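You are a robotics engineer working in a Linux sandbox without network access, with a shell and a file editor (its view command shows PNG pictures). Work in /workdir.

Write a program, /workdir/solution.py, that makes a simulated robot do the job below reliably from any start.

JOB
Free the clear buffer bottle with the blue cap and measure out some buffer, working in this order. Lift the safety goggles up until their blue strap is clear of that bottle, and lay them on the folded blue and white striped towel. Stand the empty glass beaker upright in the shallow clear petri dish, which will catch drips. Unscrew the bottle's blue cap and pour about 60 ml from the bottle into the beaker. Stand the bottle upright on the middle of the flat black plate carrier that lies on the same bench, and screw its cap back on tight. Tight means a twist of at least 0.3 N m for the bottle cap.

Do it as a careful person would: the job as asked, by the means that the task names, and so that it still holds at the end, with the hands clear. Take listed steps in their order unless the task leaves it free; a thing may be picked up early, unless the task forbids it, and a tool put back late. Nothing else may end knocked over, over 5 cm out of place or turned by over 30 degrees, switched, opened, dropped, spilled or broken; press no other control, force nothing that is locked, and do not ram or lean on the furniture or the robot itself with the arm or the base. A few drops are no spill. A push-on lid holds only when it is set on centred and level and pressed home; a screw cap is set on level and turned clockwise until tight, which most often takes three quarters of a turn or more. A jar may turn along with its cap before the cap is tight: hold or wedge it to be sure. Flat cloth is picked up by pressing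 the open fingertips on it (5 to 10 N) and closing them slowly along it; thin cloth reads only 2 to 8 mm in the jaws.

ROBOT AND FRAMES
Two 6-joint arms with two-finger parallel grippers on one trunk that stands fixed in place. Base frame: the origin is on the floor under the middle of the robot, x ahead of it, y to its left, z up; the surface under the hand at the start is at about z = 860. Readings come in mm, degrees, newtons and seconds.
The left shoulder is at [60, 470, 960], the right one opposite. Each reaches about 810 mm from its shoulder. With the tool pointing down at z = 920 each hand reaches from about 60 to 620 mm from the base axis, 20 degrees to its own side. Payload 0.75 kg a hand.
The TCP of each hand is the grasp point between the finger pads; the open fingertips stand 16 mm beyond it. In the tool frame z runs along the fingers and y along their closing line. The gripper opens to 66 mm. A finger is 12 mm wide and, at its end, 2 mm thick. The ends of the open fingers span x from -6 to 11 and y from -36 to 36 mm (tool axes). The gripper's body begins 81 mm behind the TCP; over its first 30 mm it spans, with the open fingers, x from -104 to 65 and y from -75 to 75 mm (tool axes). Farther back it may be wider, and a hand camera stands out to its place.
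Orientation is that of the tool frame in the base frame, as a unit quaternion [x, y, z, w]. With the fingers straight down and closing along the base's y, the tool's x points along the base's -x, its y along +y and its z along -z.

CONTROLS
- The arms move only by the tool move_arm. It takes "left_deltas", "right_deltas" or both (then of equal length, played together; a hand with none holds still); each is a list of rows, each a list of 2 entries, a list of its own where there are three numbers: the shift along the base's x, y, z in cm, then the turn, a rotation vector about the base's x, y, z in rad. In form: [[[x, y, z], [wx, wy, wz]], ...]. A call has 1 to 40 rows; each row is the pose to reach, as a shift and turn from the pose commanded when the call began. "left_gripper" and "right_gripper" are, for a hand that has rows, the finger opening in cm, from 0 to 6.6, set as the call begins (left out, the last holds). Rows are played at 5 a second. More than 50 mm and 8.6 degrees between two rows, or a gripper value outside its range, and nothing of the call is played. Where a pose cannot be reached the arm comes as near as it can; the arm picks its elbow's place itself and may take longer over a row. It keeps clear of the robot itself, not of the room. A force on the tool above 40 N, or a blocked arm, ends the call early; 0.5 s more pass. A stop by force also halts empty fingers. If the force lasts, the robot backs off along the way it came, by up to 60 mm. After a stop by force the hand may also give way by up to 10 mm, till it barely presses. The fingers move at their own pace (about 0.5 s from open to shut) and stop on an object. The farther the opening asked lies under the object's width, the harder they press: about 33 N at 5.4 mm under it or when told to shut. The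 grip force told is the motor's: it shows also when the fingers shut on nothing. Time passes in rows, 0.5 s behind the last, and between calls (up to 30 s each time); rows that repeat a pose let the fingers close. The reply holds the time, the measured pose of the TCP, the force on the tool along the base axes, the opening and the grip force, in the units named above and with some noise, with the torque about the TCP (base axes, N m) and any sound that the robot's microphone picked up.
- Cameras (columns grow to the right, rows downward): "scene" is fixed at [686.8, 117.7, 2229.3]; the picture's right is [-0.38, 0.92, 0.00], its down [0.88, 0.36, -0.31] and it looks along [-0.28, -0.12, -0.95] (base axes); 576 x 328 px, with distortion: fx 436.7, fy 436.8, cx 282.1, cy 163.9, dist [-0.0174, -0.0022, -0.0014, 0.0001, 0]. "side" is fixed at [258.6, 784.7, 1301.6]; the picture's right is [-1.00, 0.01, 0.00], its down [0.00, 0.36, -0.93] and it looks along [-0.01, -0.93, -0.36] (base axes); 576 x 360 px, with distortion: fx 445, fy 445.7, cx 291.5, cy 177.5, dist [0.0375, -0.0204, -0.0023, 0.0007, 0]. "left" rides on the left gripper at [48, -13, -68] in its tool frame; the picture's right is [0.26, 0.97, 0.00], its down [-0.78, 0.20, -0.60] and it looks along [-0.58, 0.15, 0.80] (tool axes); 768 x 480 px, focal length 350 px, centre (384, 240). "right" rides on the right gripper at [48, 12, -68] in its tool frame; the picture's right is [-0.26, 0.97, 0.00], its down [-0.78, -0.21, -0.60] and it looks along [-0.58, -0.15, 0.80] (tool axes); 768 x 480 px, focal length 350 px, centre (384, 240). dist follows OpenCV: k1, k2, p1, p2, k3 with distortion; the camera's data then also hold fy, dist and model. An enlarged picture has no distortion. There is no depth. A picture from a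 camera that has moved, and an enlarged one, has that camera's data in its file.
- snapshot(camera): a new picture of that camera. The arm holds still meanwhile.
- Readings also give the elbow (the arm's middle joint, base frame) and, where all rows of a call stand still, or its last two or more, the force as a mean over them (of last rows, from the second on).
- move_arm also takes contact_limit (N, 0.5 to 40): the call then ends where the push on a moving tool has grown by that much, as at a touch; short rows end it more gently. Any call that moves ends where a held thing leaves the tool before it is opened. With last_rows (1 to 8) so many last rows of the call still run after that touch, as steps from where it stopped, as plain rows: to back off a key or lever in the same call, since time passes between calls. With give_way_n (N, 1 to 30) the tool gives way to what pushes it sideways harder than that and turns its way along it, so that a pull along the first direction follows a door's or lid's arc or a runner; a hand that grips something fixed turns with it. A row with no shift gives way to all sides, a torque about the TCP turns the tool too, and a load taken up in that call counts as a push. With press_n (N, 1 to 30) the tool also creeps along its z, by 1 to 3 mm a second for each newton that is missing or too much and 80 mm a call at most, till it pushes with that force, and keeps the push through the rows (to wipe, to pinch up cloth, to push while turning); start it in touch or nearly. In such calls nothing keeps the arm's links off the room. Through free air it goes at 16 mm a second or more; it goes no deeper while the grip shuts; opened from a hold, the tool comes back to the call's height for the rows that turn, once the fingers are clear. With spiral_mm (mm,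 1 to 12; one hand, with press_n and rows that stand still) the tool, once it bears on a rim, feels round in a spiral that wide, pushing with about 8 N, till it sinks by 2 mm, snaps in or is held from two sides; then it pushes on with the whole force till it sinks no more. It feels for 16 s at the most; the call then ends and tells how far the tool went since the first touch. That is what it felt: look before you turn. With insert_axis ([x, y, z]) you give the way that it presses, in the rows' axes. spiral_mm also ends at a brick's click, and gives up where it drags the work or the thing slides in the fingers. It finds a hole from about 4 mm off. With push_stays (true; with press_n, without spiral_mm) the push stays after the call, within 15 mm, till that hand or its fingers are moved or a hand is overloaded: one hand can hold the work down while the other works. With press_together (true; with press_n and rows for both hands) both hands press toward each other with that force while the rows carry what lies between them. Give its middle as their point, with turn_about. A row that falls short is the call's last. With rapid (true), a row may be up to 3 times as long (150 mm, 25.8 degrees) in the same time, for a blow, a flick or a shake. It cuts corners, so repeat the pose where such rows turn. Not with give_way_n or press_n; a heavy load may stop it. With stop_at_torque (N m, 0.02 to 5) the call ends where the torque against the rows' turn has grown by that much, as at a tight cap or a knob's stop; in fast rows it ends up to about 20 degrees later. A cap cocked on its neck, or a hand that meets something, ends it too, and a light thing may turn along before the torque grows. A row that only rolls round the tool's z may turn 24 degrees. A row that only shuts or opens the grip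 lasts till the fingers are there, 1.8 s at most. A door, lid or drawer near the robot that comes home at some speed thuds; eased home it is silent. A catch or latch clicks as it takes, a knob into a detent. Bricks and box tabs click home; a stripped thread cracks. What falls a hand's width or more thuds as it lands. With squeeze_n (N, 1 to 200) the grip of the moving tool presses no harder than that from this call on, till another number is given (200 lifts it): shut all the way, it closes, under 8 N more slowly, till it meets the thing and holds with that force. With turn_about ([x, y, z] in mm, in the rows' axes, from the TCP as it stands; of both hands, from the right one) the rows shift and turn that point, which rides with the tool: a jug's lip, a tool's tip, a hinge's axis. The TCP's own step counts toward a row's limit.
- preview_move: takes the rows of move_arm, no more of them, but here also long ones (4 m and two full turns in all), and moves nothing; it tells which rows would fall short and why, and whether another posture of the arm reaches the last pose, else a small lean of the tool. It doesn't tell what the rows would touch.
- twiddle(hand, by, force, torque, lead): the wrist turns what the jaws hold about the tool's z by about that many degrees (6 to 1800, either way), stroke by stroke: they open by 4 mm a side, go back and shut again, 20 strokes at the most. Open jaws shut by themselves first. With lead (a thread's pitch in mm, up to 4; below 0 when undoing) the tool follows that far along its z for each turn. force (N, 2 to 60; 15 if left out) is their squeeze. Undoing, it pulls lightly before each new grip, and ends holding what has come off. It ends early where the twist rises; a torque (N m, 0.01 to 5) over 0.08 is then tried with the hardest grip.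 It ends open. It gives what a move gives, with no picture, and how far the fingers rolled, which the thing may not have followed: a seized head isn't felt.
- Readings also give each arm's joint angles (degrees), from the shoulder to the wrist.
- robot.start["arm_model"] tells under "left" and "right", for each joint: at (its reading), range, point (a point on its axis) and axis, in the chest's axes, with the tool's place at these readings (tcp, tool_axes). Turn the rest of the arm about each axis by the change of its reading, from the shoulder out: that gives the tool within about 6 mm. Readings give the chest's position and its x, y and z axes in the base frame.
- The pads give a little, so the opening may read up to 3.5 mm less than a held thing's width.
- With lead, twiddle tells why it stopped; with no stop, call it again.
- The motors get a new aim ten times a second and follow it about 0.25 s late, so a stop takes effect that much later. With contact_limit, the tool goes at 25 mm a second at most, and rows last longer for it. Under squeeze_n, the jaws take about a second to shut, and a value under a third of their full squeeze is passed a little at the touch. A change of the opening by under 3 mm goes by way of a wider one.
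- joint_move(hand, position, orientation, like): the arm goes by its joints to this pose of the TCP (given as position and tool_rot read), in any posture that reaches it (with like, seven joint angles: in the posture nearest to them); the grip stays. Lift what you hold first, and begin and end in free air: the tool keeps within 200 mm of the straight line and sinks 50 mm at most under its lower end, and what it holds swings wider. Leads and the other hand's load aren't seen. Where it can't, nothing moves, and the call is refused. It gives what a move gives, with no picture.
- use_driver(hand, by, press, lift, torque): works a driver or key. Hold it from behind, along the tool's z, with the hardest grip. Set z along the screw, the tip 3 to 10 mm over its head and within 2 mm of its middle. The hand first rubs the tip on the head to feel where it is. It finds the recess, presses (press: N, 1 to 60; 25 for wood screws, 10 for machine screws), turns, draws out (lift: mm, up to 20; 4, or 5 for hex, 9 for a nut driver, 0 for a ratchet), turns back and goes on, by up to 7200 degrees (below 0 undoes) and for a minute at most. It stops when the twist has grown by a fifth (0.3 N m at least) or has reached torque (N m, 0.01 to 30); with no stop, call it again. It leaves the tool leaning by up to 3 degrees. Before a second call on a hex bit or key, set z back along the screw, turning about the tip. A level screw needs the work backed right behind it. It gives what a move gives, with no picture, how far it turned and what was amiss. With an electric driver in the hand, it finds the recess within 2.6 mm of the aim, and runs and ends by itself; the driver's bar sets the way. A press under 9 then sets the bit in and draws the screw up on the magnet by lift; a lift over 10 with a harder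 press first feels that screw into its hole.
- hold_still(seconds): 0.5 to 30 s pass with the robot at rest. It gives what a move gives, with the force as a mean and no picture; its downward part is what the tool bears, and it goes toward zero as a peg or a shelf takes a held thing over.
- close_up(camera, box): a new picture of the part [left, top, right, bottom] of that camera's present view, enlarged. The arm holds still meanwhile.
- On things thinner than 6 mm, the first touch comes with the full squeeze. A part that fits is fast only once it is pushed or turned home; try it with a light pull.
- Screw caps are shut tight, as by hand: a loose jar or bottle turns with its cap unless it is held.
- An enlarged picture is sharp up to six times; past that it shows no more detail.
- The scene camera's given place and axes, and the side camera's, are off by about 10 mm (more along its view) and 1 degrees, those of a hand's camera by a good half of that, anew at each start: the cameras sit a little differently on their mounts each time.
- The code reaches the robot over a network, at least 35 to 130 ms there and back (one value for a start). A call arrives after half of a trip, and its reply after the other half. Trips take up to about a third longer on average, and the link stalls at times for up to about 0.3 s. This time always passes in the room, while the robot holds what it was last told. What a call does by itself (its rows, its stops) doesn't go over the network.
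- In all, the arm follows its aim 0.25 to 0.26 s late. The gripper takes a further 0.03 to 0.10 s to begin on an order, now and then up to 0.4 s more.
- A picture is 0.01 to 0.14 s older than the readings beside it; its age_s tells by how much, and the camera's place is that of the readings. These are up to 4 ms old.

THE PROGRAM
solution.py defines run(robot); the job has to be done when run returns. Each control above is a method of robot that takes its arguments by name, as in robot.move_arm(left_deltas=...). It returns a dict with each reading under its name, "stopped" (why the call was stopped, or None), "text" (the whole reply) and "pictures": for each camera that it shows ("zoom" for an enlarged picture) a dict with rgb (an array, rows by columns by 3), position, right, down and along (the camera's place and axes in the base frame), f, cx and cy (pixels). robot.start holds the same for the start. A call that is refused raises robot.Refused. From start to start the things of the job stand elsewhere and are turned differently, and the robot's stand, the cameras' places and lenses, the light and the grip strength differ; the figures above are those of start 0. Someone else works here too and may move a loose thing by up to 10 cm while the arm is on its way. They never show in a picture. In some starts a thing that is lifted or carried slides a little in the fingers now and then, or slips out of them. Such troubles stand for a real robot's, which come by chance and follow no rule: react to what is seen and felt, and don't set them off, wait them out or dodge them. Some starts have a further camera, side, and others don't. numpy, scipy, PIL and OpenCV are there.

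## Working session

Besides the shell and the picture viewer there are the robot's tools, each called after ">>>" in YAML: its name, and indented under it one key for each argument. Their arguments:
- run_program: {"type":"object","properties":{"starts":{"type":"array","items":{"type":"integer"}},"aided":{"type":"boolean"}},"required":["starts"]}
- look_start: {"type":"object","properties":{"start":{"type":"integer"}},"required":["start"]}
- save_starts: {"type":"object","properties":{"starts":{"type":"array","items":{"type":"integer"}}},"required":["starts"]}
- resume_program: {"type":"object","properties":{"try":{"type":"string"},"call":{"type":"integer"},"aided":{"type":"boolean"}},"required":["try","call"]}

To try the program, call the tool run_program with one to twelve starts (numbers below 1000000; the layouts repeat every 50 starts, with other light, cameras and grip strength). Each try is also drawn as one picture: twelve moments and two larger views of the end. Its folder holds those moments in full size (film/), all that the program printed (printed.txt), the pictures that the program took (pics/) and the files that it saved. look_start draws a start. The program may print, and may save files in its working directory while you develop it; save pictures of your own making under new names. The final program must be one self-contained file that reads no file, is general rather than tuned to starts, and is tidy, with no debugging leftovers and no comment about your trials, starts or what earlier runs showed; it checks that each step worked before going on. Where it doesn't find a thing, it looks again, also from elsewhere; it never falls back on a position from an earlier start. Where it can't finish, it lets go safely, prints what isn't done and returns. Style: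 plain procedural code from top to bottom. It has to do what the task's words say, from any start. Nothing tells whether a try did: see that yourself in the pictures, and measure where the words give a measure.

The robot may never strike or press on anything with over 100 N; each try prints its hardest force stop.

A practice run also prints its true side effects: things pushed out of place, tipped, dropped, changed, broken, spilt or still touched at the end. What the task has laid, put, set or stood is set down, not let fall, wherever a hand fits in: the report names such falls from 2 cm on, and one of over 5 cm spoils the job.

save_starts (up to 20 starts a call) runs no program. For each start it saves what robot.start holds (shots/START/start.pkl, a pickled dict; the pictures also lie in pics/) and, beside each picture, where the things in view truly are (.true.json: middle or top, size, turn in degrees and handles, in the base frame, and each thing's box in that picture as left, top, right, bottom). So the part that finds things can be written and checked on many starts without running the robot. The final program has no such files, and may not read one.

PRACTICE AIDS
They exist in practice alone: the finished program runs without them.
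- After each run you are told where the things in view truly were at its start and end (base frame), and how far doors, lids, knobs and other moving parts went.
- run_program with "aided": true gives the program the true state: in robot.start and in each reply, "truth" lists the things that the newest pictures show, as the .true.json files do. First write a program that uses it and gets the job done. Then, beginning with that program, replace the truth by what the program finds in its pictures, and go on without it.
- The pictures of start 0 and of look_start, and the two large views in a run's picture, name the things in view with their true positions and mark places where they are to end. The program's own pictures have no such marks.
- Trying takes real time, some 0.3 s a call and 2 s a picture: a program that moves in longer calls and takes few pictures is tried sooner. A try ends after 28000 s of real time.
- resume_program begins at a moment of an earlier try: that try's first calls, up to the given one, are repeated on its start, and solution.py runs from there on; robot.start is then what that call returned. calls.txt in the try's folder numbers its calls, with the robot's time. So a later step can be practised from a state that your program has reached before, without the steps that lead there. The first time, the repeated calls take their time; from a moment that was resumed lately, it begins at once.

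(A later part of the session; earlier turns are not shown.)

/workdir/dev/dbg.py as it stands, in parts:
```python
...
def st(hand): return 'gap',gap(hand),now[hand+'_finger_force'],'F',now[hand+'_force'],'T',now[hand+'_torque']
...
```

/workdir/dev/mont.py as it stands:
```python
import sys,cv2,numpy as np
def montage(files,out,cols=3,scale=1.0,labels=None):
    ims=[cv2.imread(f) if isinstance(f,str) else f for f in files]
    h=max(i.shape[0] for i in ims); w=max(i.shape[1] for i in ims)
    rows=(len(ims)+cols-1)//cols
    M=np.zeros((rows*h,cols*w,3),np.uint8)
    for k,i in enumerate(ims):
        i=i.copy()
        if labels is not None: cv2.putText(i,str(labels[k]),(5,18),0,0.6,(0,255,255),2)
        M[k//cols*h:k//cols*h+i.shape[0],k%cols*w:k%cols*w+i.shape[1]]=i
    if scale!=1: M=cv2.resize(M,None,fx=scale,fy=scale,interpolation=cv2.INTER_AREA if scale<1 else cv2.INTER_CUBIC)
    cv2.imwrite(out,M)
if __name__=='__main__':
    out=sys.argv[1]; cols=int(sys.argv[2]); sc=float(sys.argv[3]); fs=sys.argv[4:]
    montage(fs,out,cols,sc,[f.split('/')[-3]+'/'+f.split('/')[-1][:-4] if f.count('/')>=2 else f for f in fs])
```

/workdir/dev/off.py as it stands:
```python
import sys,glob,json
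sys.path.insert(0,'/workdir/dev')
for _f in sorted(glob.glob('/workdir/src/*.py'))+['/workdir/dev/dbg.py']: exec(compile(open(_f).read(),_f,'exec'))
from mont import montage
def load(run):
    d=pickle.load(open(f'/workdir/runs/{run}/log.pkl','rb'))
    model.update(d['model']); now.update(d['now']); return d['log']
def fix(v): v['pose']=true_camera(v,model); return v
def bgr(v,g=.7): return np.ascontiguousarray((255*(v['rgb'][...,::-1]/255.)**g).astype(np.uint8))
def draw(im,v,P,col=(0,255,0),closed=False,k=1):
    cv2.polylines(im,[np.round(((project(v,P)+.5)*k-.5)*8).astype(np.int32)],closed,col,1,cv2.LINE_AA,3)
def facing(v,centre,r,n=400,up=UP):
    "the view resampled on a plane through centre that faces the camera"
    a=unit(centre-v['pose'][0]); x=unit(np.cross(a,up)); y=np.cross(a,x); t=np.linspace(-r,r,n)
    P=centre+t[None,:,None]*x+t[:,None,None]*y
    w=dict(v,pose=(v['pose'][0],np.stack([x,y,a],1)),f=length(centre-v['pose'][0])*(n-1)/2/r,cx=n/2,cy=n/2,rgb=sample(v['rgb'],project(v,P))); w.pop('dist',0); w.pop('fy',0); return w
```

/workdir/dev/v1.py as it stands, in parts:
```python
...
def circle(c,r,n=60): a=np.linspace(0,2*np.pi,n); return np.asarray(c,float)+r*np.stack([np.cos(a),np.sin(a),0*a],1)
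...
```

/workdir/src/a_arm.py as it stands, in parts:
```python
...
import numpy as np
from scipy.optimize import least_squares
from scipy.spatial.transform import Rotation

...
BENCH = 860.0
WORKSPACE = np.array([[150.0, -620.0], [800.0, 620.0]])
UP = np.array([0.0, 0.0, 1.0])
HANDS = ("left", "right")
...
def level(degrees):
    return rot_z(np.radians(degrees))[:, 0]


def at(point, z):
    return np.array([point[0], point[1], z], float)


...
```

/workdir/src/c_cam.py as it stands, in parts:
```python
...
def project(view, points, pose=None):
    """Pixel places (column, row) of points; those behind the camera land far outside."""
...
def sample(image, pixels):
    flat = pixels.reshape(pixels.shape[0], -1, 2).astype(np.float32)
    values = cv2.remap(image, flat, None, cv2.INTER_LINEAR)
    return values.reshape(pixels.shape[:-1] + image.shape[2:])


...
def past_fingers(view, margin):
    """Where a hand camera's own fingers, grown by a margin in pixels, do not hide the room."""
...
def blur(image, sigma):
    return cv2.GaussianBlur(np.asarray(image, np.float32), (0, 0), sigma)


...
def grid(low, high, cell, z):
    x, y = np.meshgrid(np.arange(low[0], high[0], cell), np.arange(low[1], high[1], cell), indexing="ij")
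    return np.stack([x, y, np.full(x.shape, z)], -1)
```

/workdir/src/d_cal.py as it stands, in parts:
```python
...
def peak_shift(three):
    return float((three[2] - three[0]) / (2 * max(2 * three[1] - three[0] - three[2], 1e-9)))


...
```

```bash
cd /workdir && cat > src/e_see.py <<'E'


# ---------------------------------------------------------------- finding things

def curve(height, corners):
    """A level edge of a thing: its height over the thing's foot, and its points as complex numbers."""
    corners = np.array([complex(*corner) for corner in corners])
    run = np.r_[0, np.cumsum(np.abs(np.diff(corners)))]
    return height, np.interp(np.arange(0, run[-1], 0.5), run, corners)


def ring(height, radius, centre=(0, 0)):
    return curve(height, [centre + radius * level(angle)[:2] for angle in range(0, 361, 4)])


def mirrored(*curves):
    return [(height, side) for height, points in curves for side in (points, points.conj())]


# The things' edges in their own frames. The goggles' x points to the strap, the carrier's away from its screws.
SHAPES = {
    "bottle": [ring(150.7, 20.6)],
    "beaker": [ring(93.5, 34.6), ring(93.5, 34.0), ring(0, 22.2), ring(0, 27.2)],
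    "dish": [ring(12.5, 43.0), ring(0, 33.0), ring(0, 37.4)],
    "carrier": [ring(24, 4, (-50, 25)), ring(24, 4, (-50, -25))] + mirrored(
        curve(24, [(-66, 0), (-66, 45), (66, 45), (66, 0)]),
        curve(24, [(-79, 0), (-79, 52), (-70, 61), (79, 61), (88, 52), (88, 0)]),
        curve(24, [(-35, 52), (-73, 52), (-73, 30)]), curve(24, [(35, 52), (73, 52), (73, 30)])),
    "goggles": mirrored(
        curve(19, [(78, 0), (77, 18), (73, 36), (68, 49)]), curve(28, [(68, 49), (65, 55), (50, 70), (41, 75)]),
        curve(40, [(41, 75), (31, 79), (10, 80), (-4, 78)]), curve(72, [(-80, 0), (-77, 23), (-68, 45)]),
        curve(72, [(-39, 0), (-38, 13), (-35, 26), (-30, 40), (-22, 55)])),
}


def blueness(view, sigma=0.7):
    red, _, blue = cv2.split(blur(view["rgb"], sigma))
    return np.log((blue + 12) / (red + 12))


def laid_flat(view, points, measure):
    """An image made from a view, as it lies on a level grid of points, and the weight that each cell deserves."""
    ray = points - view["pose"][0]
    footprint = (ray @ view["pose"][1][:, 2]) ** 2 / view["f"] / np.maximum(np.abs(ray[..., 2]), 1)
    pixels = project(view, points)
    weight = sample(view["clear"], pixels) / (1 + (footprint / 1.2) ** 4)
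    finest = np.percentile(footprint[weight > 0], 30) if weight.any() else 1.0
    sigma = np.clip(0.4 * (points[1, 0, 0] - points[0, 0, 0]) / finest, 0.5, 4)
    return sample(measure(view, sigma), pixels), weight.astype(np.float32)


def edge_field(views, points, measure):
    """How clearly the views agree on an edge in each cell, as a vector at twice its angle, and where they see."""
    cell = points[1, 0, 0] - points[0, 0, 0]
    total, seen = 0, 0
    for view in views:
        flat, weight = laid_flat(view, points, measure)
        dx, dy = np.gradient(flat, cell)
        dx2, dy2, dxy = (blur(part, max(0.7, 0.6 / cell)) for part in (dx * dx, dy * dy, dx * dy))
        scale = weight / (dx2 + dy2 + (0.04 / max(cell, 1)) ** 2)
        total, seen = total + np.dstack([dx2 - dy2, 2 * dxy]) * scale[..., None], seen + weight
    return (total / np.maximum(seen, 0.1)[..., None]).astype(np.float32), np.minimum(seen / 0.1, 1)


def stamp(curves, yaw, cell, half):
    """The edge field that curves would make, and the cells that they cover."""
    image = np.zeros((2 * half + 1, 2 * half + 1, 3), np.float32)
    for points in curves:
        points = points * np.exp(1j * np.radians(yaw)) / cell
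        turn = -np.exp(2j * np.angle(np.gradient(points)))
        cells = np.round(points.real).astype(int) + half, np.round(points.imag).astype(int) + half
        np.add.at(image, cells, np.stack([turn.real, turn.imag, np.ones(len(points))], 1))
    return np.ascontiguousarray(image[..., :2]), np.ascontiguousarray(image[..., 2])


def match_shape(views, shape, low, high, floor, cell, yaws, measure=log_grey):
    """The best fit of a shape whose middle lies between two corners: its score, middle and yaw."""
    half = int(max(np.abs(points).max() for _, points in shape) / cell) + 2
    count = sum(len(points) for _, points in shape)
    fields = {height: edge_field(views, grid(low - half * cell, high + half * cell, cell, floor + height), measure)
              for height in {height for height, _ in shape}}
    fits = []
    for yaw in yaws:
        agree, seen = 0, 0
        for height, field in fields.items():
            edges, cover = stamp([points for other, points in shape if other == height], yaw, cell, half)
            agree = agree + cv2.matchTemplate(field[0], edges, cv2.TM_CCORR)
            seen = seen + cv2.matchTemplate(field[1], cover, cv2.TM_CCORR)
        score = np.pad(agree / np.maximum(seen, 0.6 * count), 1, "edge")
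        i, j = np.array(np.unravel_index(score[1:-1, 1:-1].argmax(), agree.shape)) + 1
        index = np.array([i + peak_shift(score[i - 1:i + 2, j]), j + peak_shift(score[i, j - 1:j + 2])]) - 1
        fits.append((float(score[i, j]), at(low + cell * index, floor), float(yaw)))
    return max(fits, key=lambda fit: fit[0])


def find_shape(name, views, low, high, floor=BENCH):
    """A rough search between two corners, then a fine one."""
    shape, is_round = SHAPES[name], name not in ("carrier", "goggles")
    measure = blueness if name == "bottle" else log_grey
    _, middle, yaw = match_shape(views, shape, low, high, floor, 1.25 if is_round else 2.0,
                                 [0] if is_round else range(0, 360, 4), measure)
    return match_shape(views, shape, middle[:2] - 6, middle[:2] + 6, floor, 0.5,
                       [0] if is_round else yaw + np.arange(-3, 4), measure)


def find_towel(views, low, high):
    """The patch where blue and white stripes alternate: its share of a towel's area, middle and yaw."""
    cell = 2.0
    points = grid(low - 120, high + 120, cell, BENCH + 16)
    flats = [laid_flat(view, points, blueness) for view in views]
    flat = sum(image * weight for image, weight in flats) / (sum(weight for _, weight in flats) + 1e-3)
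    disc = cv2.getStructuringElement(cv2.MORPH_ELLIPSE, (17, 17))
    blue = (flat > np.median(flat) + 0.2).astype(np.uint8)
    stripes = blue - cv2.morphologyEx(blue, cv2.MORPH_OPEN, disc)
    stripes = cv2.morphologyEx(stripes, cv2.MORPH_OPEN, np.ones((3, 3)))
    patch = cv2.morphologyEx(cv2.morphologyEx(stripes, cv2.MORPH_CLOSE, disc), cv2.MORPH_OPEN, disc)
    outlines = cv2.findContours(patch, cv2.RETR_EXTERNAL, cv2.CHAIN_APPROX_SIMPLE)[0]
    if not outlines:
        return 0.0, at(low, BENCH), 0.0
    outline = max(outlines, key=cv2.contourArea)
    (j, i), _, angle = cv2.minAreaRect(outline)
    return cv2.contourArea(outline) * cell ** 2 / 155 ** 2, at(points[0, 0, :2] + cell * np.array([i, j]), BENCH), -angle
E
cat > dev/v5.py <<'E'
from dev.v1 import *
import time
NM={'bottle':'bottle cap','beaker':'lab beaker','dish':'petri dish','carrier':'bench carrier top','goggles':'safety goggles','towel':'blotting towel top'}
ZN={'bottle':'buffer bottle','beaker':'lab beaker','dish':'petri dish','carrier':'bench carrier top','goggles':'buffer bottle','towel':'blotting towel'}
def fs(n,V,lo,hi): return find_towel(V,lo,hi) if n=='towel' else find_shape(n,V,lo,hi)
for s in SS:
    L=dict(load(f'020_start{s}')); T=L['T']; V=L['views']
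    for v in V+list(L['Z'].values()): v['clear']=cv2.erode(past_fingers(v,6).astype(np.float32),np.ones((5,5)),borderValue=0)
    S=[v for v in V if v['camera']=='scene']; out=[]
    for n in (sys.argv[1:] or NM):
        t=T[NM[n]]; c=np.array(t.get('centre') or t['top']); t0=time.time()
        a=fs(n,S,*WORKSPACE); t1=time.time()-t0
        z=fs(n,[L['Z'][ZN[n]]],c[:2]-30,c[:2]+30)
        o=f"{n} {a[0]:.2f} {(a[1]-c)[:2].round(0)} {(a[2]-t['yaw'])%360:.0f} {t1:.0f}s | Z {z[0]:.2f} {(z[1]-a[1])[:2].round(1)}"
        if n!='towel':
          for h in HANDS:
            b=fs(n,[v for v in V if v['camera']==h],c[:2]-20,c[:2]+20); o+=f" | {h[0]} {b[0]:.2f} {(b[1]-z[1])[:2].round(1)}"
        print(s,o,flush=True)
E
python3 -m dev.v5 bottle beaker dish towel | sort -k2,2 -s
```

```text
0 beaker 0.75 [-11.   6.] 281 1s | Z 0.80 [ 0.9 -1.3] | l 0.68 [-0.5  0.4] | r 0.57 [-1.2  1. ]
1 beaker 0.63 [-5. -0.] 260 1s | Z 0.80 [0.8 0.3] | l 0.70 [0.4 1.9] | r 0.69 [1.  0.5]
4 beaker 0.67 [0. 1.] 168 1s | Z 0.75 [ 0.4 -1.6] | l 0.63 [-0.7  1.1] | r 0.69 [0.1 1. ]
7 beaker 0.63 [-0. -3.] 168 1s | Z 0.78 [0.5 0.9] | l 0.69 [-0.3  1. ] | r 0.64 [-0.5  0.9]
9 beaker 0.76 [-4.  3.] 136 1s | Z 0.76 [1.6 0. ] | l 0.67 [-1.   0.1] | r 0.66 [-1.5 -0.3]
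12 beaker 0.63 [3. 1.] 349 1s | Z 0.75 [-2.2 -0.4] | l 0.68 [0.1 1.8] | r 0.65 [0.5 0.6]
15 beaker 0.68 [2. 2.] 301 1s | Z 0.74 [0.2 0.2] | l 0.72 [1.2 0.8] | r 0.67 [0.7 0. ]
22 beaker 0.70 [7. 0.] 267 1s | Z 0.75 [ 1.3 -2.3] | l 0.73 [-1.4  2.8] | r 0.65 [-1.   1.3]
28 beaker 0.64 [ 6. -1.] 339 1s | Z 0.76 [0.1 0.2] | l 0.70 [-1.4  1.6] | r 0.61 [-0.6  0.4]
29 beaker 0.63 [ 5. -1.] 108 1s | Z 0.78 [-0.6 -0.1] | l 0.70 [-1.  -0.4] | r 0.59 [-0.1  0.5]
36 beaker 0.61 [6. 1.] 338 1s | Z 0.73 [-1.4 -0.8] | l 0.72 [-0.1  1.1] | r 0.69 [0.2 0.1]
38 beaker 0.68 [-1.  2.] 260 1s | Z 0.80 [-0.8 -0.9] | l 0.62 [1.  0.4] | r 0.55 [0.9 1.5]
0 bottle 0.84 [-8.  4.] 90 1s | Z 0.95 [ 0.  -0.1] | l 0.87 [-0.2  0.1] | r 0.91 [-0.6  0.7]
1 bottle 0.79 [-5. -1.] 90 1s | Z 0.86 [-0.1 -0.1] | l 0.79 [ 0.9 -0. ] | r 0.88 [0.2 0.4]
4 bottle 0.78 [3. 2.] 90 1s | Z 0.95 [ 0.2 -0.6] | l 0.75 [ 0.1 -1. ] | r 0.83 [-0.2 -0.3]
7 bottle 0.87 [ 2. -1.] 90 1s | Z 0.95 [ 0.2 -0. ] | l 0.87 [-0.1  0.4] | r 0.89 [-0.4  0.7]
9 bottle 0.79 [-1.  3.] 90 1s | Z 0.95 [0.3 0.3] | l 0.79 [0.6 0.8] | r 0.80 [0.3 0.8]
12 bottle 0.87 [-1.  2.] 90 1s | Z 0.96 [ 0.4 -0.3] | l 0.91 [ 0.5 -0.3] | r 0.87 [0.6 0.2]
15 bottle 0.90 [2. 0.] 90 1s | Z 0.96 [0.2 0.5] | l 0.81 [0.  0.3] | r 0.83 [-0.2  0.4]
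22 bottle 0.84 [ 4. -3.] 90 1s | Z 0.95 [-0.1 -0.4] | l 0.87 [ 0.9 -0.5] | r 0.86 [0.7 1. ]
28 bottle 0.90 [ 4. -1.] 90 1s | Z 0.96 [-0.2  0.1] | l 0.84 [ 0.9 -0.2] | r 0.72 [ 0.4 -0.1]
29 bottle 0.91 [6. 1.] 90 1s | Z 0.95 [-0.3  0.3] | l 0.87 [ 0.5 -0.7] | r 0.88 [-0.1  0.2]
36 bottle 0.91 [5. 1.] 90 1s | Z 0.96 [-0.2 -0.1] | l 0.82 [ 0.9 -0.4] | r 0.88 [-0.   0.5]
38 bottle 0.90 [-1. -1.] 90 1s | Z 0.96 [ 0.1 -0.3] | l 0.79 [0.1 0.6] | r 0.87 [0.3 0.8]
0 dish 0.83 [-10.   4.] 282 1s | Z 0.91 [0.1 0.2] | l 0.79 [-0.1  0. ] | r 0.52 [-0.7  1.4]
1 dish 0.64 [-6. -1.] 27 2s | Z 0.88 [ 1.4 -0.3] | l 0.80 [-0.5  0.4] | r 0.54 [-0.   0.6]
4 dish 0.81 [2. 2.] 349 1s | Z 0.91 [ 0.4 -0.4] | l 0.66 [-0.2 -0.2] | r 0.61 [ 0.2 -0.3]
7 dish 0.84 [ 1. -1.] 170 2s | Z 0.92 [ 1.1 -0.5] | l 0.72 [-1.2  0.3] | r 0.59 [0.1 0.8]
9 dish 0.84 [-2.  4.] 315 1s | Z 0.92 [0.4 0. ] | l 0.75 [-1.1 -0.1] | r 0.70 [-0.1  0.7]
12 dish 0.80 [-0.  2.] 12 1s | Z 0.90 [ 0.1 -0.4] | l 0.70 [-0.4  0.2] | r 0.65 [ 0.7 -0.6]
15 dish 0.81 [1. 1.] 98 1s | Z 0.90 [0.3 0.4] | l 0.74 [-1.   0.3] | r 0.60 [-0.4  0.3]
22 dish 0.87 [ 6. -4.] 3 1s | Z 0.93 [ 0.3 -0. ] | l 0.79 [-0.9  0.2] | r 0.74 [-0.  0.]
28 dish 0.77 [3. 1.] 44 1s | Z 0.89 [ 0.  -2.8] | l 0.81 [-0.3  0.7] | r 0.72 [0.7 1.1]
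29 dish 0.76 [4. 4.] 245 1s | Z 0.91 [ 1.2 -2. ] | l 0.75 [-0.6  0.4] | r 0.47 [-0.1  0.5]
36 dish 0.75 [2. 4.] 3 1s | Z 0.90 [ 1.4 -2.6] | l 0.76 [-0.8  0.4] | r 0.60 [-0.1  1.1]
38 dish 0.80 [-1. -0.] 359 2s | Z 0.91 [ 0.1 -0.6] | l 0.80 [-0.1  0.8] | r 0.57 [-0.1  0.6]
0 towel 0.99 [-4.  7.] 271 0s | Z 0.99 [ 0.2 -0.1]
1 towel 0.96 [-6. -2.] 90 0s | Z 0.93 [ 0.  -0.2]
4 towel 0.98 [5. 2.] 0 0s | Z 0.97 [-0.1  0. ]
7 towel 0.95 [4. 1.] 270 0s | Z 0.99 [0.1 0.3]
9 towel 1.00 [2. 7.] 0 0s | Z 1.01 [0. 2.]
12 towel 0.96 [2. 3.] 180 0s | Z 0.97 [ 0.3 -0.1]
15 towel 0.99 [4. 6.] 91 0s | Z 1.00 [0.3 0.1]
22 towel 0.92 [7. 8.] 270 0s | Z 1.01 [-3.9 -5.2]
28 towel 0.93 [ 5. -2.] 360 0s | Z 0.92 [ 0.2 -0.4]
29 towel 0.99 [10.  0.] 271 0s | Z 0.97 [0.6 0.1]
36 towel 1.00 [ 8. -1.] 181 0s | Z 0.99 [ 0.3 -0.3]
38 towel 0.94 [-2. -0.] 180 0s | Z 0.95 [-0.1 -0.3]
```

```bash
cd /workdir && python3 -m dev.v5 carrier goggles | sort -k2,2 -s
```

```text
Still running in the background as job /tmp/bash_jobs.1000/d40e69dc7ff5 (pid 2248).
```

```bash
cd /workdir && kill -- -$(cat /tmp/bash_jobs.1000/d40e69dc7ff5/pid); sleep 1; cat > /tmp/t.py <<'E'
import cv2,numpy as np,time
for H,W,h in((430,720,107),(113,113,107),(447,447,423),(330,330,306),(170,170,146),(140,140,107)):
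    a=np.random.rand(H,W,2).astype(np.float32); b=np.random.rand(h,h,2).astype(np.float32); t=time.time()
    for k in range(3): cv2.matchTemplate(a,b,cv2.TM_CCORR)
    t1=(time.time()-t)/3; t=time.time(); a1=a[...,0].copy(); b1=b[...,0].copy()
    for k in range(3): cv2.matchTemplate(a1,b1,cv2.TM_CCORR)
    t2=(time.time()-t)/3
    from scipy import fft
    s=[fft.next_fast_len(n) for n in(H,W)]; A=fft.fft2(a[...,0]+1j*a[...,1],s); t=time.time()
    for k in range(3): fft.ifft2(A*fft.fft2(b[...,0]+1j*b[...,1],s).conj())
    print(H,W,h,t1,t2,(time.time()-t)/3)
E
python3 /tmp/t.py
```

```text
430 720 107 0.07679263750712077 0.0032399495442708335 0.005939960479736328
113 113 107 0.008403937021891275 0.004197518030802409 0.0002733866373697917
447 447 423 0.03928780555725098 0.019716739654541016 0.0037088394165039062
330 330 306 0.02747941017150879 0.013680537541707357 0.0021244684855143228
170 170 146 0.015100558598836264 0.006582578023274739 0.0005519390106201172
140 140 107 0.010048548380533854 0.005059878031412761 0.0003414154052734375
```

```bash
cd /workdir && python3 - <<'E'
s=open('src/e_see.py').read()
a=s.index('def edge_field'); b=s.index('def find_shape')
s=s[:a]+'''def edge_field(views, points, measure):
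    """How clearly the views agree on an edge in each cell, as a phasor at twice its angle, and where they see."""
    cell = points[1, 0, 0] - points[0, 0, 0]
    total, seen = 0, 0
    for view in views:
        flat, weight = laid_flat(view, points, measure)
        dx, dy = np.gradient(flat, cell)
        dx2, dy2, dxy = (blur(part, max(0.7, 0.6 / cell)) for part in (dx * dx, dy * dy, dx * dy))
        total = total + weight * (dx2 - dy2 + 2j * dxy) / (dx2 + dy2 + (0.04 / max(cell, 1)) ** 2)
        seen = seen + weight
    return np.array([total / np.maximum(seen, 0.1), np.minimum(seen / 0.1, 1)], np.complex64)


def stamp(curves, yaw, cell, half):
    """The edge field that curves would make, and the cells that they cover."""
    image = np.zeros((2, 2 * half + 1, 2 * half + 1), np.complex64)
    for points in curves:
        points = points * np.exp(1j * np.radians(yaw)) / cell
        cells = np.round(points.real).astype(int) + half, np.round(points.imag).astype(int) + half
        np.add.at(image[0], cells, -np.exp(2j * np.angle(np.gradient(points))))
        np.add.at(image[1], cells, 1)
    return image


def match_shape(views, shape, low, high, floor, cell, yaws, measure):
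    """The best fit of a shape whose middle lies between two corners: its score, middle and yaw."""
    half = int(max(np.abs(points).max() for _, points in shape) / cell) + 2
    count = sum(len(points) for _, points in shape)
    rows, columns = grid(low - half * cell, high + half * cell, cell, floor).shape[:2]
    size = fft.next_fast_len(rows), fft.next_fast_len(columns)
    spectra = {height: fft.fft2(edge_field(views, grid(low - half * cell, high + half * cell, cell, floor + height),
                                           measure), size) for height in {height for height, _ in shape}}
    fits = []
    for yaw in yaws:
        product = sum(spectrum * fft.fft2(stamp([points for other, points in shape if other == height],
                                                yaw, cell, half), size).conj() for height, spectrum in spectra.items())
        agree, seen = fft.ifft2(product).real[:, :rows - 2 * half, :columns - 2 * half]
        score = np.pad(agree / np.maximum(seen, 0.6 * count), 1, "edge")
        i, j = np.array(np.unravel_index(score[1:-1, 1:-1].argmax(), agree.shape)) + 1
        index = np.array([i + peak_shift(score[i - 1:i + 2, j]), j + peak_shift(score[i, j - 1:j + 2])]) - 1
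        fits.append((float(score[i, j]), at(low + cell * index, floor), float(yaw)))
    return max(fits, key=lambda fit: fit[0])


'''+s[b:]
open('src/e_see.py','w').write(s)
s=open('src/a_arm.py').read()
s=s.replace('from scipy.optimize import least_squares\n','from scipy import fft\n')
open('src/a_arm.py','w').write(s)
E
timeout 500 python3 -m dev.v5 carrier goggles | sort -k2,2 -s
```

```text
0 carrier 0.82 [-6.  7.] 91 2s | Z 0.91 [ 0.1 -0.5] | l 0.55 [-2.3  1.6] | r 0.58 [-2.5 -1.8]
1 carrier 0.73 [-5. -2.] 90 2s | Z 0.79 [0.3 0.1] | l 0.57 [-0.8  2.6] | r 0.54 [-0.6 -0.5]
4 carrier 0.83 [4. 2.] 90 2s | Z 0.91 [-0.  -0.4] | l 0.50 [0.1 3.6] | r 0.50 [-4.8 -0.6]
7 carrier 0.80 [2. 0.] 90 2s | Z 0.89 [-0.  -0.5] | l 0.51 [-0.8  2.5] | r 0.58 [-1.9 -0.4]
9 carrier 0.76 [0. 6.] 91 2s | Z 0.85 [-0.  -0.2] | l 0.40 [-3.1  4. ] | r 0.55 [-2.4 -1.8]
12 carrier 0.81 [-1.  1.] 90 2s | Z 0.92 [0.6 0.7] | l 0.47 [-1.5  1. ] | r 0.57 [-2.1 -0.3]
15 carrier 0.75 [2. 3.] 90 2s | Z 0.82 [ 0.  -0.1] | l 0.54 [-2.2 -1.4] | r 0.52 [-1.8 -1.7]
22 carrier 0.78 [ 2. -4.] 89 2s | Z 0.86 [ 0.  -0.4] | l 0.33 [-7.6  7.2] | r 0.53 [-3.2 -0.6]
28 carrier 0.87 [ 4. -2.] 90 2s | Z 0.90 [-0.   0.1] | l 0.38 [-5.1  8.3] | r 0.47 [-5.6 -0.7]
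29 carrier 0.84 [6. 2.] 90 2s | Z 0.93 [ 0.6 -0.1] | l 0.59 [-1.1  1.4] | r 0.54 [-1.4 -0.2]
36 carrier 0.83 [8. 2.] 91 2s | Z 0.91 [-0.4  0.1] | l 0.51 [-2.1  3.8] | r 0.51 [-3.4  0.2]
38 carrier 0.83 [-1. -1.] 90 2s | Z 0.90 [ 0.2 -0.2] | l 0.60 [-0.3  1.1] | r 0.62 [-1.6 -0.5]
0 goggles 0.73 [-8.  4.] 89 4s | Z 0.83 [ 0.3 -0. ] | l 0.65 [-0.4 -0.1] | r 0.68 [-0.3  0.8]
1 goggles 0.81 [-4.  0.] 89 4s | Z 0.83 [-0.  -0.2] | l 0.69 [-0.1 -1.2] | r 0.65 [-0.5 -0.1]
4 goggles 0.70 [-233.  -76.] 87 4s | Z 0.74 [236.6  77. ] | l 0.63 [-0.5  0.6] | r 0.55 [-0.4  1.4]
7 goggles 0.75 [ 1. -1.] 89 4s | Z 0.83 [ 0.3 -0.4] | l 0.71 [-0.4 -0.6] | r 0.72 [-0.5  0.8]
9 goggles 0.64 [0. 6.] 77 4s | Z 0.69 [ 0.2 -0.1] | l 0.60 [-1.8 -2.5] | r 0.65 [-1.6 -1.7]
12 goggles 0.68 [1. 0.] 96 4s | Z 0.75 [-0.2 -0.3] | l 0.68 [-0.5  1. ] | r 0.65 [-0.5  2.4]
15 goggles 0.76 [2. 3.] 87 4s | Z 0.84 [ 0.1 -0.6] | l 0.59 [ 0.1 -1.2] | r 0.64 [-0.1 -0.2]
22 goggles 0.71 [ 4. -2.] 85 4s | Z 0.83 [-0.2 -0.7] | l 0.59 [ 1. -1.] | r 0.65 [ 0.3 -0.6]
28 goggles 0.79 [ 4. -2.] 91 4s | Z 0.86 [-0.2  0.4] | l 0.55 [ 1.2 -0.6] | r 0.60 [0.8 0.6]
29 goggles 0.80 [6. 1.] 89 4s | Z 0.87 [-0.1  0.3] | l 0.70 [0.4 0.2] | r 0.65 [0.4 1.4]
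36 goggles 0.78 [4. 1.] 91 4s | Z 0.86 [-0.2  0.3] | l 0.59 [0.5 0.9] | r 0.56 [0.7 1.4]
38 goggles 0.80 [-1. -1.] 90 4s | Z 0.86 [-0.2  0.2] | l 0.70 [-0.1 -0. ] | r 0.59 [0.4 0.6]
```

```bash
cd /workdir && python3 - <<'E'
s=open('src/e_see.py').read()
a=s.index('def curve'); b=s.index('def laid_flat')
s=s[:a]+'''def blueness(view, sigma=0.7):
    red, _, blue = cv2.split(blur(view["rgb"], sigma))
    return np.log((blue + 12) / (red + 12))


def curve(height, corners, measure=log_grey):
    """A level edge of a thing: its height over the thing's foot and what shows it, and its points as complex numbers."""
    corners = np.array([complex(*corner) for corner in corners])
    run = np.r_[0, np.cumsum(np.abs(np.diff(corners)))]
    return (height, measure), np.interp(np.arange(0, run[-1], 0.5), run, corners)


def ring(height, radius, measure=log_grey, centre=(0, 0)):
    return curve(height, [centre + radius * level(angle)[:2] for angle in range(0, 361, 4)], measure)


def mirrored(*curves):
    return [(layer, side) for layer, points in curves for side in (points, points.conj())]


# The things' edges in their own frames. The goggles' x points to the strap, the carrier's away from its screws.
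SHAPES = {
    "bottle": [ring(150.7, 20.6, blueness)],
    "beaker": [ring(93.5, 34.6), ring(93.5, 34.0), ring(0, 22.2), ring(0, 27.2)],
    "dish": [ring(12.5, 43.0), ring(0, 33.0), ring(0, 37.4)],
    "carrier": [ring(24, 4, centre=(-50, 25)), ring(24, 4, centre=(-50, -25))] + mirrored(
        curve(24, [(-66, 0), (-66, 45), (66, 45), (66, 0)]),
        curve(24, [(-79, 0), (-79, 52), (-70, 61), (79, 61), (88, 52), (88, 0)]),
        curve(24, [(-35, 52), (-73, 52), (-73, 30)]), curve(24, [(35, 52), (73, 52), (73, 30)])),
    "goggles": mirrored(
        curve(19, [(78, 0), (77, 18), (73, 36), (68, 49)], blueness),
        curve(28, [(68, 49), (65, 55), (50, 70), (41, 75)], blueness),
        curve(40, [(41, 75), (31, 79), (10, 80), (-6, 78)], blueness),
        curve(72, [(-80, 0), (-77, 23), (-68, 45), (-60, 57)]),
        curve(72, [(-39, 0), (-38, 13), (-35, 26), (-30, 40), (-22, 55)])),
}


'''+s[b:]
a=s.index('def match_shape'); b=s.index('def find_towel')
s=s[:a]+'''def match_shape(views, shape, low, high, floor, cell, yaws):
    """The best fit of a shape whose middle lies between two corners: its score, middle and yaw."""
    half = int(max(np.abs(points).max() for _, points in shape) / cell) + 2
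    count = sum(len(points) for _, points in shape)
    plane = grid(low - half * cell, high + half * cell, cell, floor)
    size = [fft.next_fast_len(side) for side in plane.shape[:2]]
    spectra = {(height, measure): fft.fft2(edge_field(views, plane + height * UP, measure), size)
               for height, measure in dict(shape)}
    fits = []
    for yaw in yaws:
        product = sum(spectrum * fft.fft2(stamp([points for other, points in shape if other == layer],
                                                yaw, cell, half), size).conj() for layer, spectrum in spectra.items())
        agree, seen = fft.ifft2(product).real[:, :plane.shape[0] - 2 * half, :plane.shape[1] - 2 * half]
        score = np.pad(agree / np.maximum(seen, 0.6 * count), 1, "edge")
        i, j = np.array(np.unravel_index(score[1:-1, 1:-1].argmax(), agree.shape)) + 1
        index = np.array([i + peak_shift(score[i - 1:i + 2, j]), j + peak_shift(score[i, j - 1:j + 2])]) - 1
        fits.append((float(score[i, j]), at(low + cell * index, floor), float(yaw)))
    return max(fits, key=lambda fit: fit[0])


def find_shape(name, views, low, high, floor=BENCH):
    """A rough search between two corners, then a fine one."""
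    shape, is_round = SHAPES[name], name not in ("carrier", "goggles")
    _, middle, yaw = match_shape(views, shape, low, high, floor, 1.25 if is_round else 2.0,
                                 [0] if is_round else range(0, 360, 4))
    return match_shape(views, shape, middle[:2] - 6, middle[:2] + 6, floor, 0.5,
                       [0] if is_round else yaw + np.arange(-3, 4))


'''+s[b:]
open('src/e_see.py','w').write(s)
E
timeout 500 python3 -m dev.v5 goggles | sort -k2,2 -s
```

```text
0 goggles 0.70 [-8.  5.] 90 6s | Z 0.84 [ 0.2 -0.5] | l 0.64 [-0.1  0.1] | r 0.65 [-0.2  0.6]
1 goggles 0.80 [-5.  2.] 86 6s | Z 0.81 [ 0.3 -0.7] | l 0.67 [-0.  -2.4] | r 0.66 [-0.7 -0.7]
4 goggles 0.66 [4. 0.] 95 5s | Z 0.80 [0.1 0.8] | l 0.58 [-0.4  0. ] | r 0.53 [-0.4  1.2]
7 goggles 0.72 [ 1. -1.] 90 5s | Z 0.83 [ 0.3 -0.7] | l 0.67 [-0.1 -0.7] | r 0.69 [-0.3  1.2]
9 goggles 0.65 [-2.  4.] 88 5s | Z 0.82 [ 0.2 -0.9] | l 0.59 [0.5 1.2] | r 0.62 [0.4 1.5]
12 goggles 0.67 [1. 0.] 96 4s | Z 0.82 [-0.9  0.5] | l 0.64 [0.3 0.3] | r 0.62 [0.2 1.5]
15 goggles 0.77 [2. 2.] 88 5s | Z 0.85 [ 0.3 -0.8] | l 0.56 [ 1.  -1.3] | r 0.63 [0.3 0.8]
22 goggles 0.71 [ 3. -2.] 87 5s | Z 0.84 [ 0.2 -1.2] | l 0.58 [ 1.4 -1.1] | r 0.64 [ 0.5 -0.7]
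28 goggles 0.80 [ 3. -1.] 90 4s | Z 0.85 [0.2 0.4] | l 0.52 [ 1.7 -1.4] | r 0.57 [1.3 0.3]
29 goggles 0.80 [5. 1.] 89 4s | Z 0.86 [0.  0.5] | l 0.68 [ 0.5 -0. ] | r 0.63 [0.7 0.6]
36 goggles 0.78 [4. 1.] 91 4s | Z 0.85 [0.1 1. ] | l 0.59 [0.7 1.1] | r 0.55 [0.8 0.7]
38 goggles 0.78 [-1.  0.] 89 4s | Z 0.85 [-0.3 -0. ] | l 0.69 [ 0.1 -1.3] | r 0.59 [ 0.9 -1.1]
```

```bash
cd /workdir && cat > dev/v6.py <<'E'
from dev.v1 import *
import dev.off as O
NM={'bottle':'bottle cap','beaker':'lab beaker','dish':'petri dish','carrier':'bench carrier top','goggles':'safety goggles'}
RAD={'bottle':30,'beaker':45,'dish':50,'carrier':110,'goggles':95}
def prep(s):
    L=dict(load(f'020_start{s}'))
    for v in L['views']+list(L['Z'].values()): v['clear']=cv2.erode(past_fingers(v,6).astype(np.float32),np.ones((5,5)),borderValue=0)
    return L
if sys.argv[1]=='false':
  for s in SS[:8]:
    L=prep(s); T=L['T']; o=[]
    for n in NM:
        t=T[NM[n]]; c=np.array(t.get('centre') or t['top']); S=[]
        for v in L['views']:
            if v['camera']=='scene':
                m=np.zeros(v['clear'].shape,np.uint8); P=np.vstack([circle(at(c,z),RAD[n]) for z in(860,{'bottle':1011,'beaker':955,'goggles':936}.get(n,890))]); cv2.fillConvexPoly(m,cv2.convexHull(project(v,P).astype(np.int32)),1)
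                S.append(dict(v,clear=v['clear']*(1-m)))
        a=find_shape(n,S,*WORKSPACE); o.append(f"{n} {a[0]:.2f} {a[1][:2].round()}")
    print(s,*o,flush=True)
else:
    sh=SHAPES['carrier']; parts={'screw':sh[0:2],'inner':sh[2:4],'outer':sh[4:6],'guide':sh[6:]}; res={}
    for s in SS:
        L=prep(s); c=np.array(L['T']['bench carrier top']['top']); _,m,yaw=find_shape('carrier',[L['Z']['bench carrier top']],c[:2]-20,c[:2]+20)
        G=grid(m[:2]-130*.8,m[:2]+130.5*.8,.8,0.); V=[v for v in L['views'] if v['camera']!='scene']
        for z in range(16,34,2):
            F=edge_field(V,G+(860+z)*UP,log_grey)[0]
            for k,p in parts.items(): st=stamp([x for _,x in p],yaw,.8,130); res.setdefault(k,{}).setdefault(z,[]).append((F*st[0].conj()).real.sum()/st[1].real.sum())
    for k,r in res.items(): print(k,{z:round(float(np.mean(x)),2) for z,x in r.items()})
E
(timeout 280 python3 -m dev.v6 false &  timeout 280 python3 -m dev.v6 z > /tmp/z.txt; wait; cat /tmp/z.txt)
```

```text
0 bottle 0.36 [ 282. -111.] beaker 0.63 [410. 194.] dish 0.41 [253. 331.] carrier 0.42 [ 290. -188.] goggles 0.38 [ 286. -190.]
1 bottle 0.39 [ 352. -274.] beaker 0.50 [396. 243.] dish 0.37 [294. 313.] carrier 0.51 [ 790. -414.] goggles 0.43 [ 304. -242.]
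4 bottle 0.35 [ 493. -127.] beaker 0.56 [479.  50.] dish 0.51 [474.  61.] carrier 0.38 [ 252. -228.] goggles 0.39 [240. -32.]
7 bottle 0.38 [ 376. -257.] beaker 0.65 [470. 202.] dish 0.40 [354.  47.] carrier 0.40 [ 294. -251.] goggles 0.41 [ 228. -278.]
9 bottle 0.36 [ 457. -196.] beaker 0.62 [489. 164.] dish 0.48 [294. 297.] carrier 0.36 [ 386. -210.] goggles 0.42 [311. -51.]
12 bottle 0.38 [ 362. -396.] beaker 0.58 [447.  91.] dish 0.52 [368. -40.] carrier 0.42 [569. 260.] goggles 0.42 [ 322. -356.]
15 bottle 0.41 [442. -20.] beaker 0.60 [441. 297.] dish 0.50 [333. 144.] carrier 0.34 [ 326. -234.] goggles 0.37 [ 345. -230.]
22 bottle 0.37 [ 380. -264.] beaker 0.64 [506. 104.] dish 0.49 [325. 174.] carrier 0.39 [ 376. -372.] goggles 0.45 [ 342. -428.]
screw {16: -0.03, 18: -0.04, 20: -0.05, 22: 0.19, 24: 0.72, 26: 0.66, 28: 0.11, 30: -0.02, 32: -0.0}
inner {16: 0.31, 18: 0.38, 20: 0.44, 22: 0.55, 24: 0.56, 26: 0.43, 28: 0.38, 30: 0.27, 32: 0.23}
outer {16: 0.56, 18: 0.62, 20: 0.69, 22: 0.52, 24: 0.32, 26: 0.24, 28: 0.21, 30: 0.2, 32: 0.2}
guide {16: 0.35, 18: 0.45, 20: 0.54, 22: 0.6, 24: 0.49, 26: 0.44, 28: 0.55, 30: 0.47, 32: 0.34}
```

```bash
cd /workdir; ls; ls src dev runs | head -120; wc -l src/*.py dev/dbg.py dev/off.py
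```

```text
__pycache__
dev
old
pics
runs
shots
solution.py
src
start0
dev:
ba0.py
ba1.py
boxfit.py
build.sh
cal2.py
cal3.py
cal4.py
cal5.py
cams.py
chk0.py
crop.py
dbg.py
exp1.py
exp10.py
exp11.py
exp12.py
exp13.py
exp14.py
exp15.py
exp2.py
exp3.py
exp4.py
exp5.py
exp6.py
exp7.py
exp8.py
exp9.py
fing0.py
fr0.py
fr1.py
fr2.py
intr.py
kin.py
lay.py
lib0.py
m2.pkl
m22.pkl
m5.pkl
model0.py
model1.py
mont.py
off.py
plot.py
reach.py
summ.py
v1.py
v2.py
v3.py
v4.py
v5.py
v6.py
vis0.py

runs:
003_start2
004_start2
005_start2
006_start2
006_start22
006_start5
007_start2
008_start13
008_start2
009_start2
010_start2
011_start2
012_start2
013_start2
014_start2
015_start22
016_start22
017_start22
018_start2
019_start2
020_start0
020_start1
020_start12
020_start15
020_start22
020_start28
020_start29
020_start36
020_start38
020_start4
020_start7
020_start9
021_start22

src:
a_arm.py
b_move.py
c_cam.py
d_cal.py
e_see.py
  179 src/a_arm.py
   92 src/b_move.py
   95 src/c_cam.py
  154 src/d_cal.py
  123 src/e_see.py
   60 dev/dbg.py
   16 dev/off.py
  719 total
```

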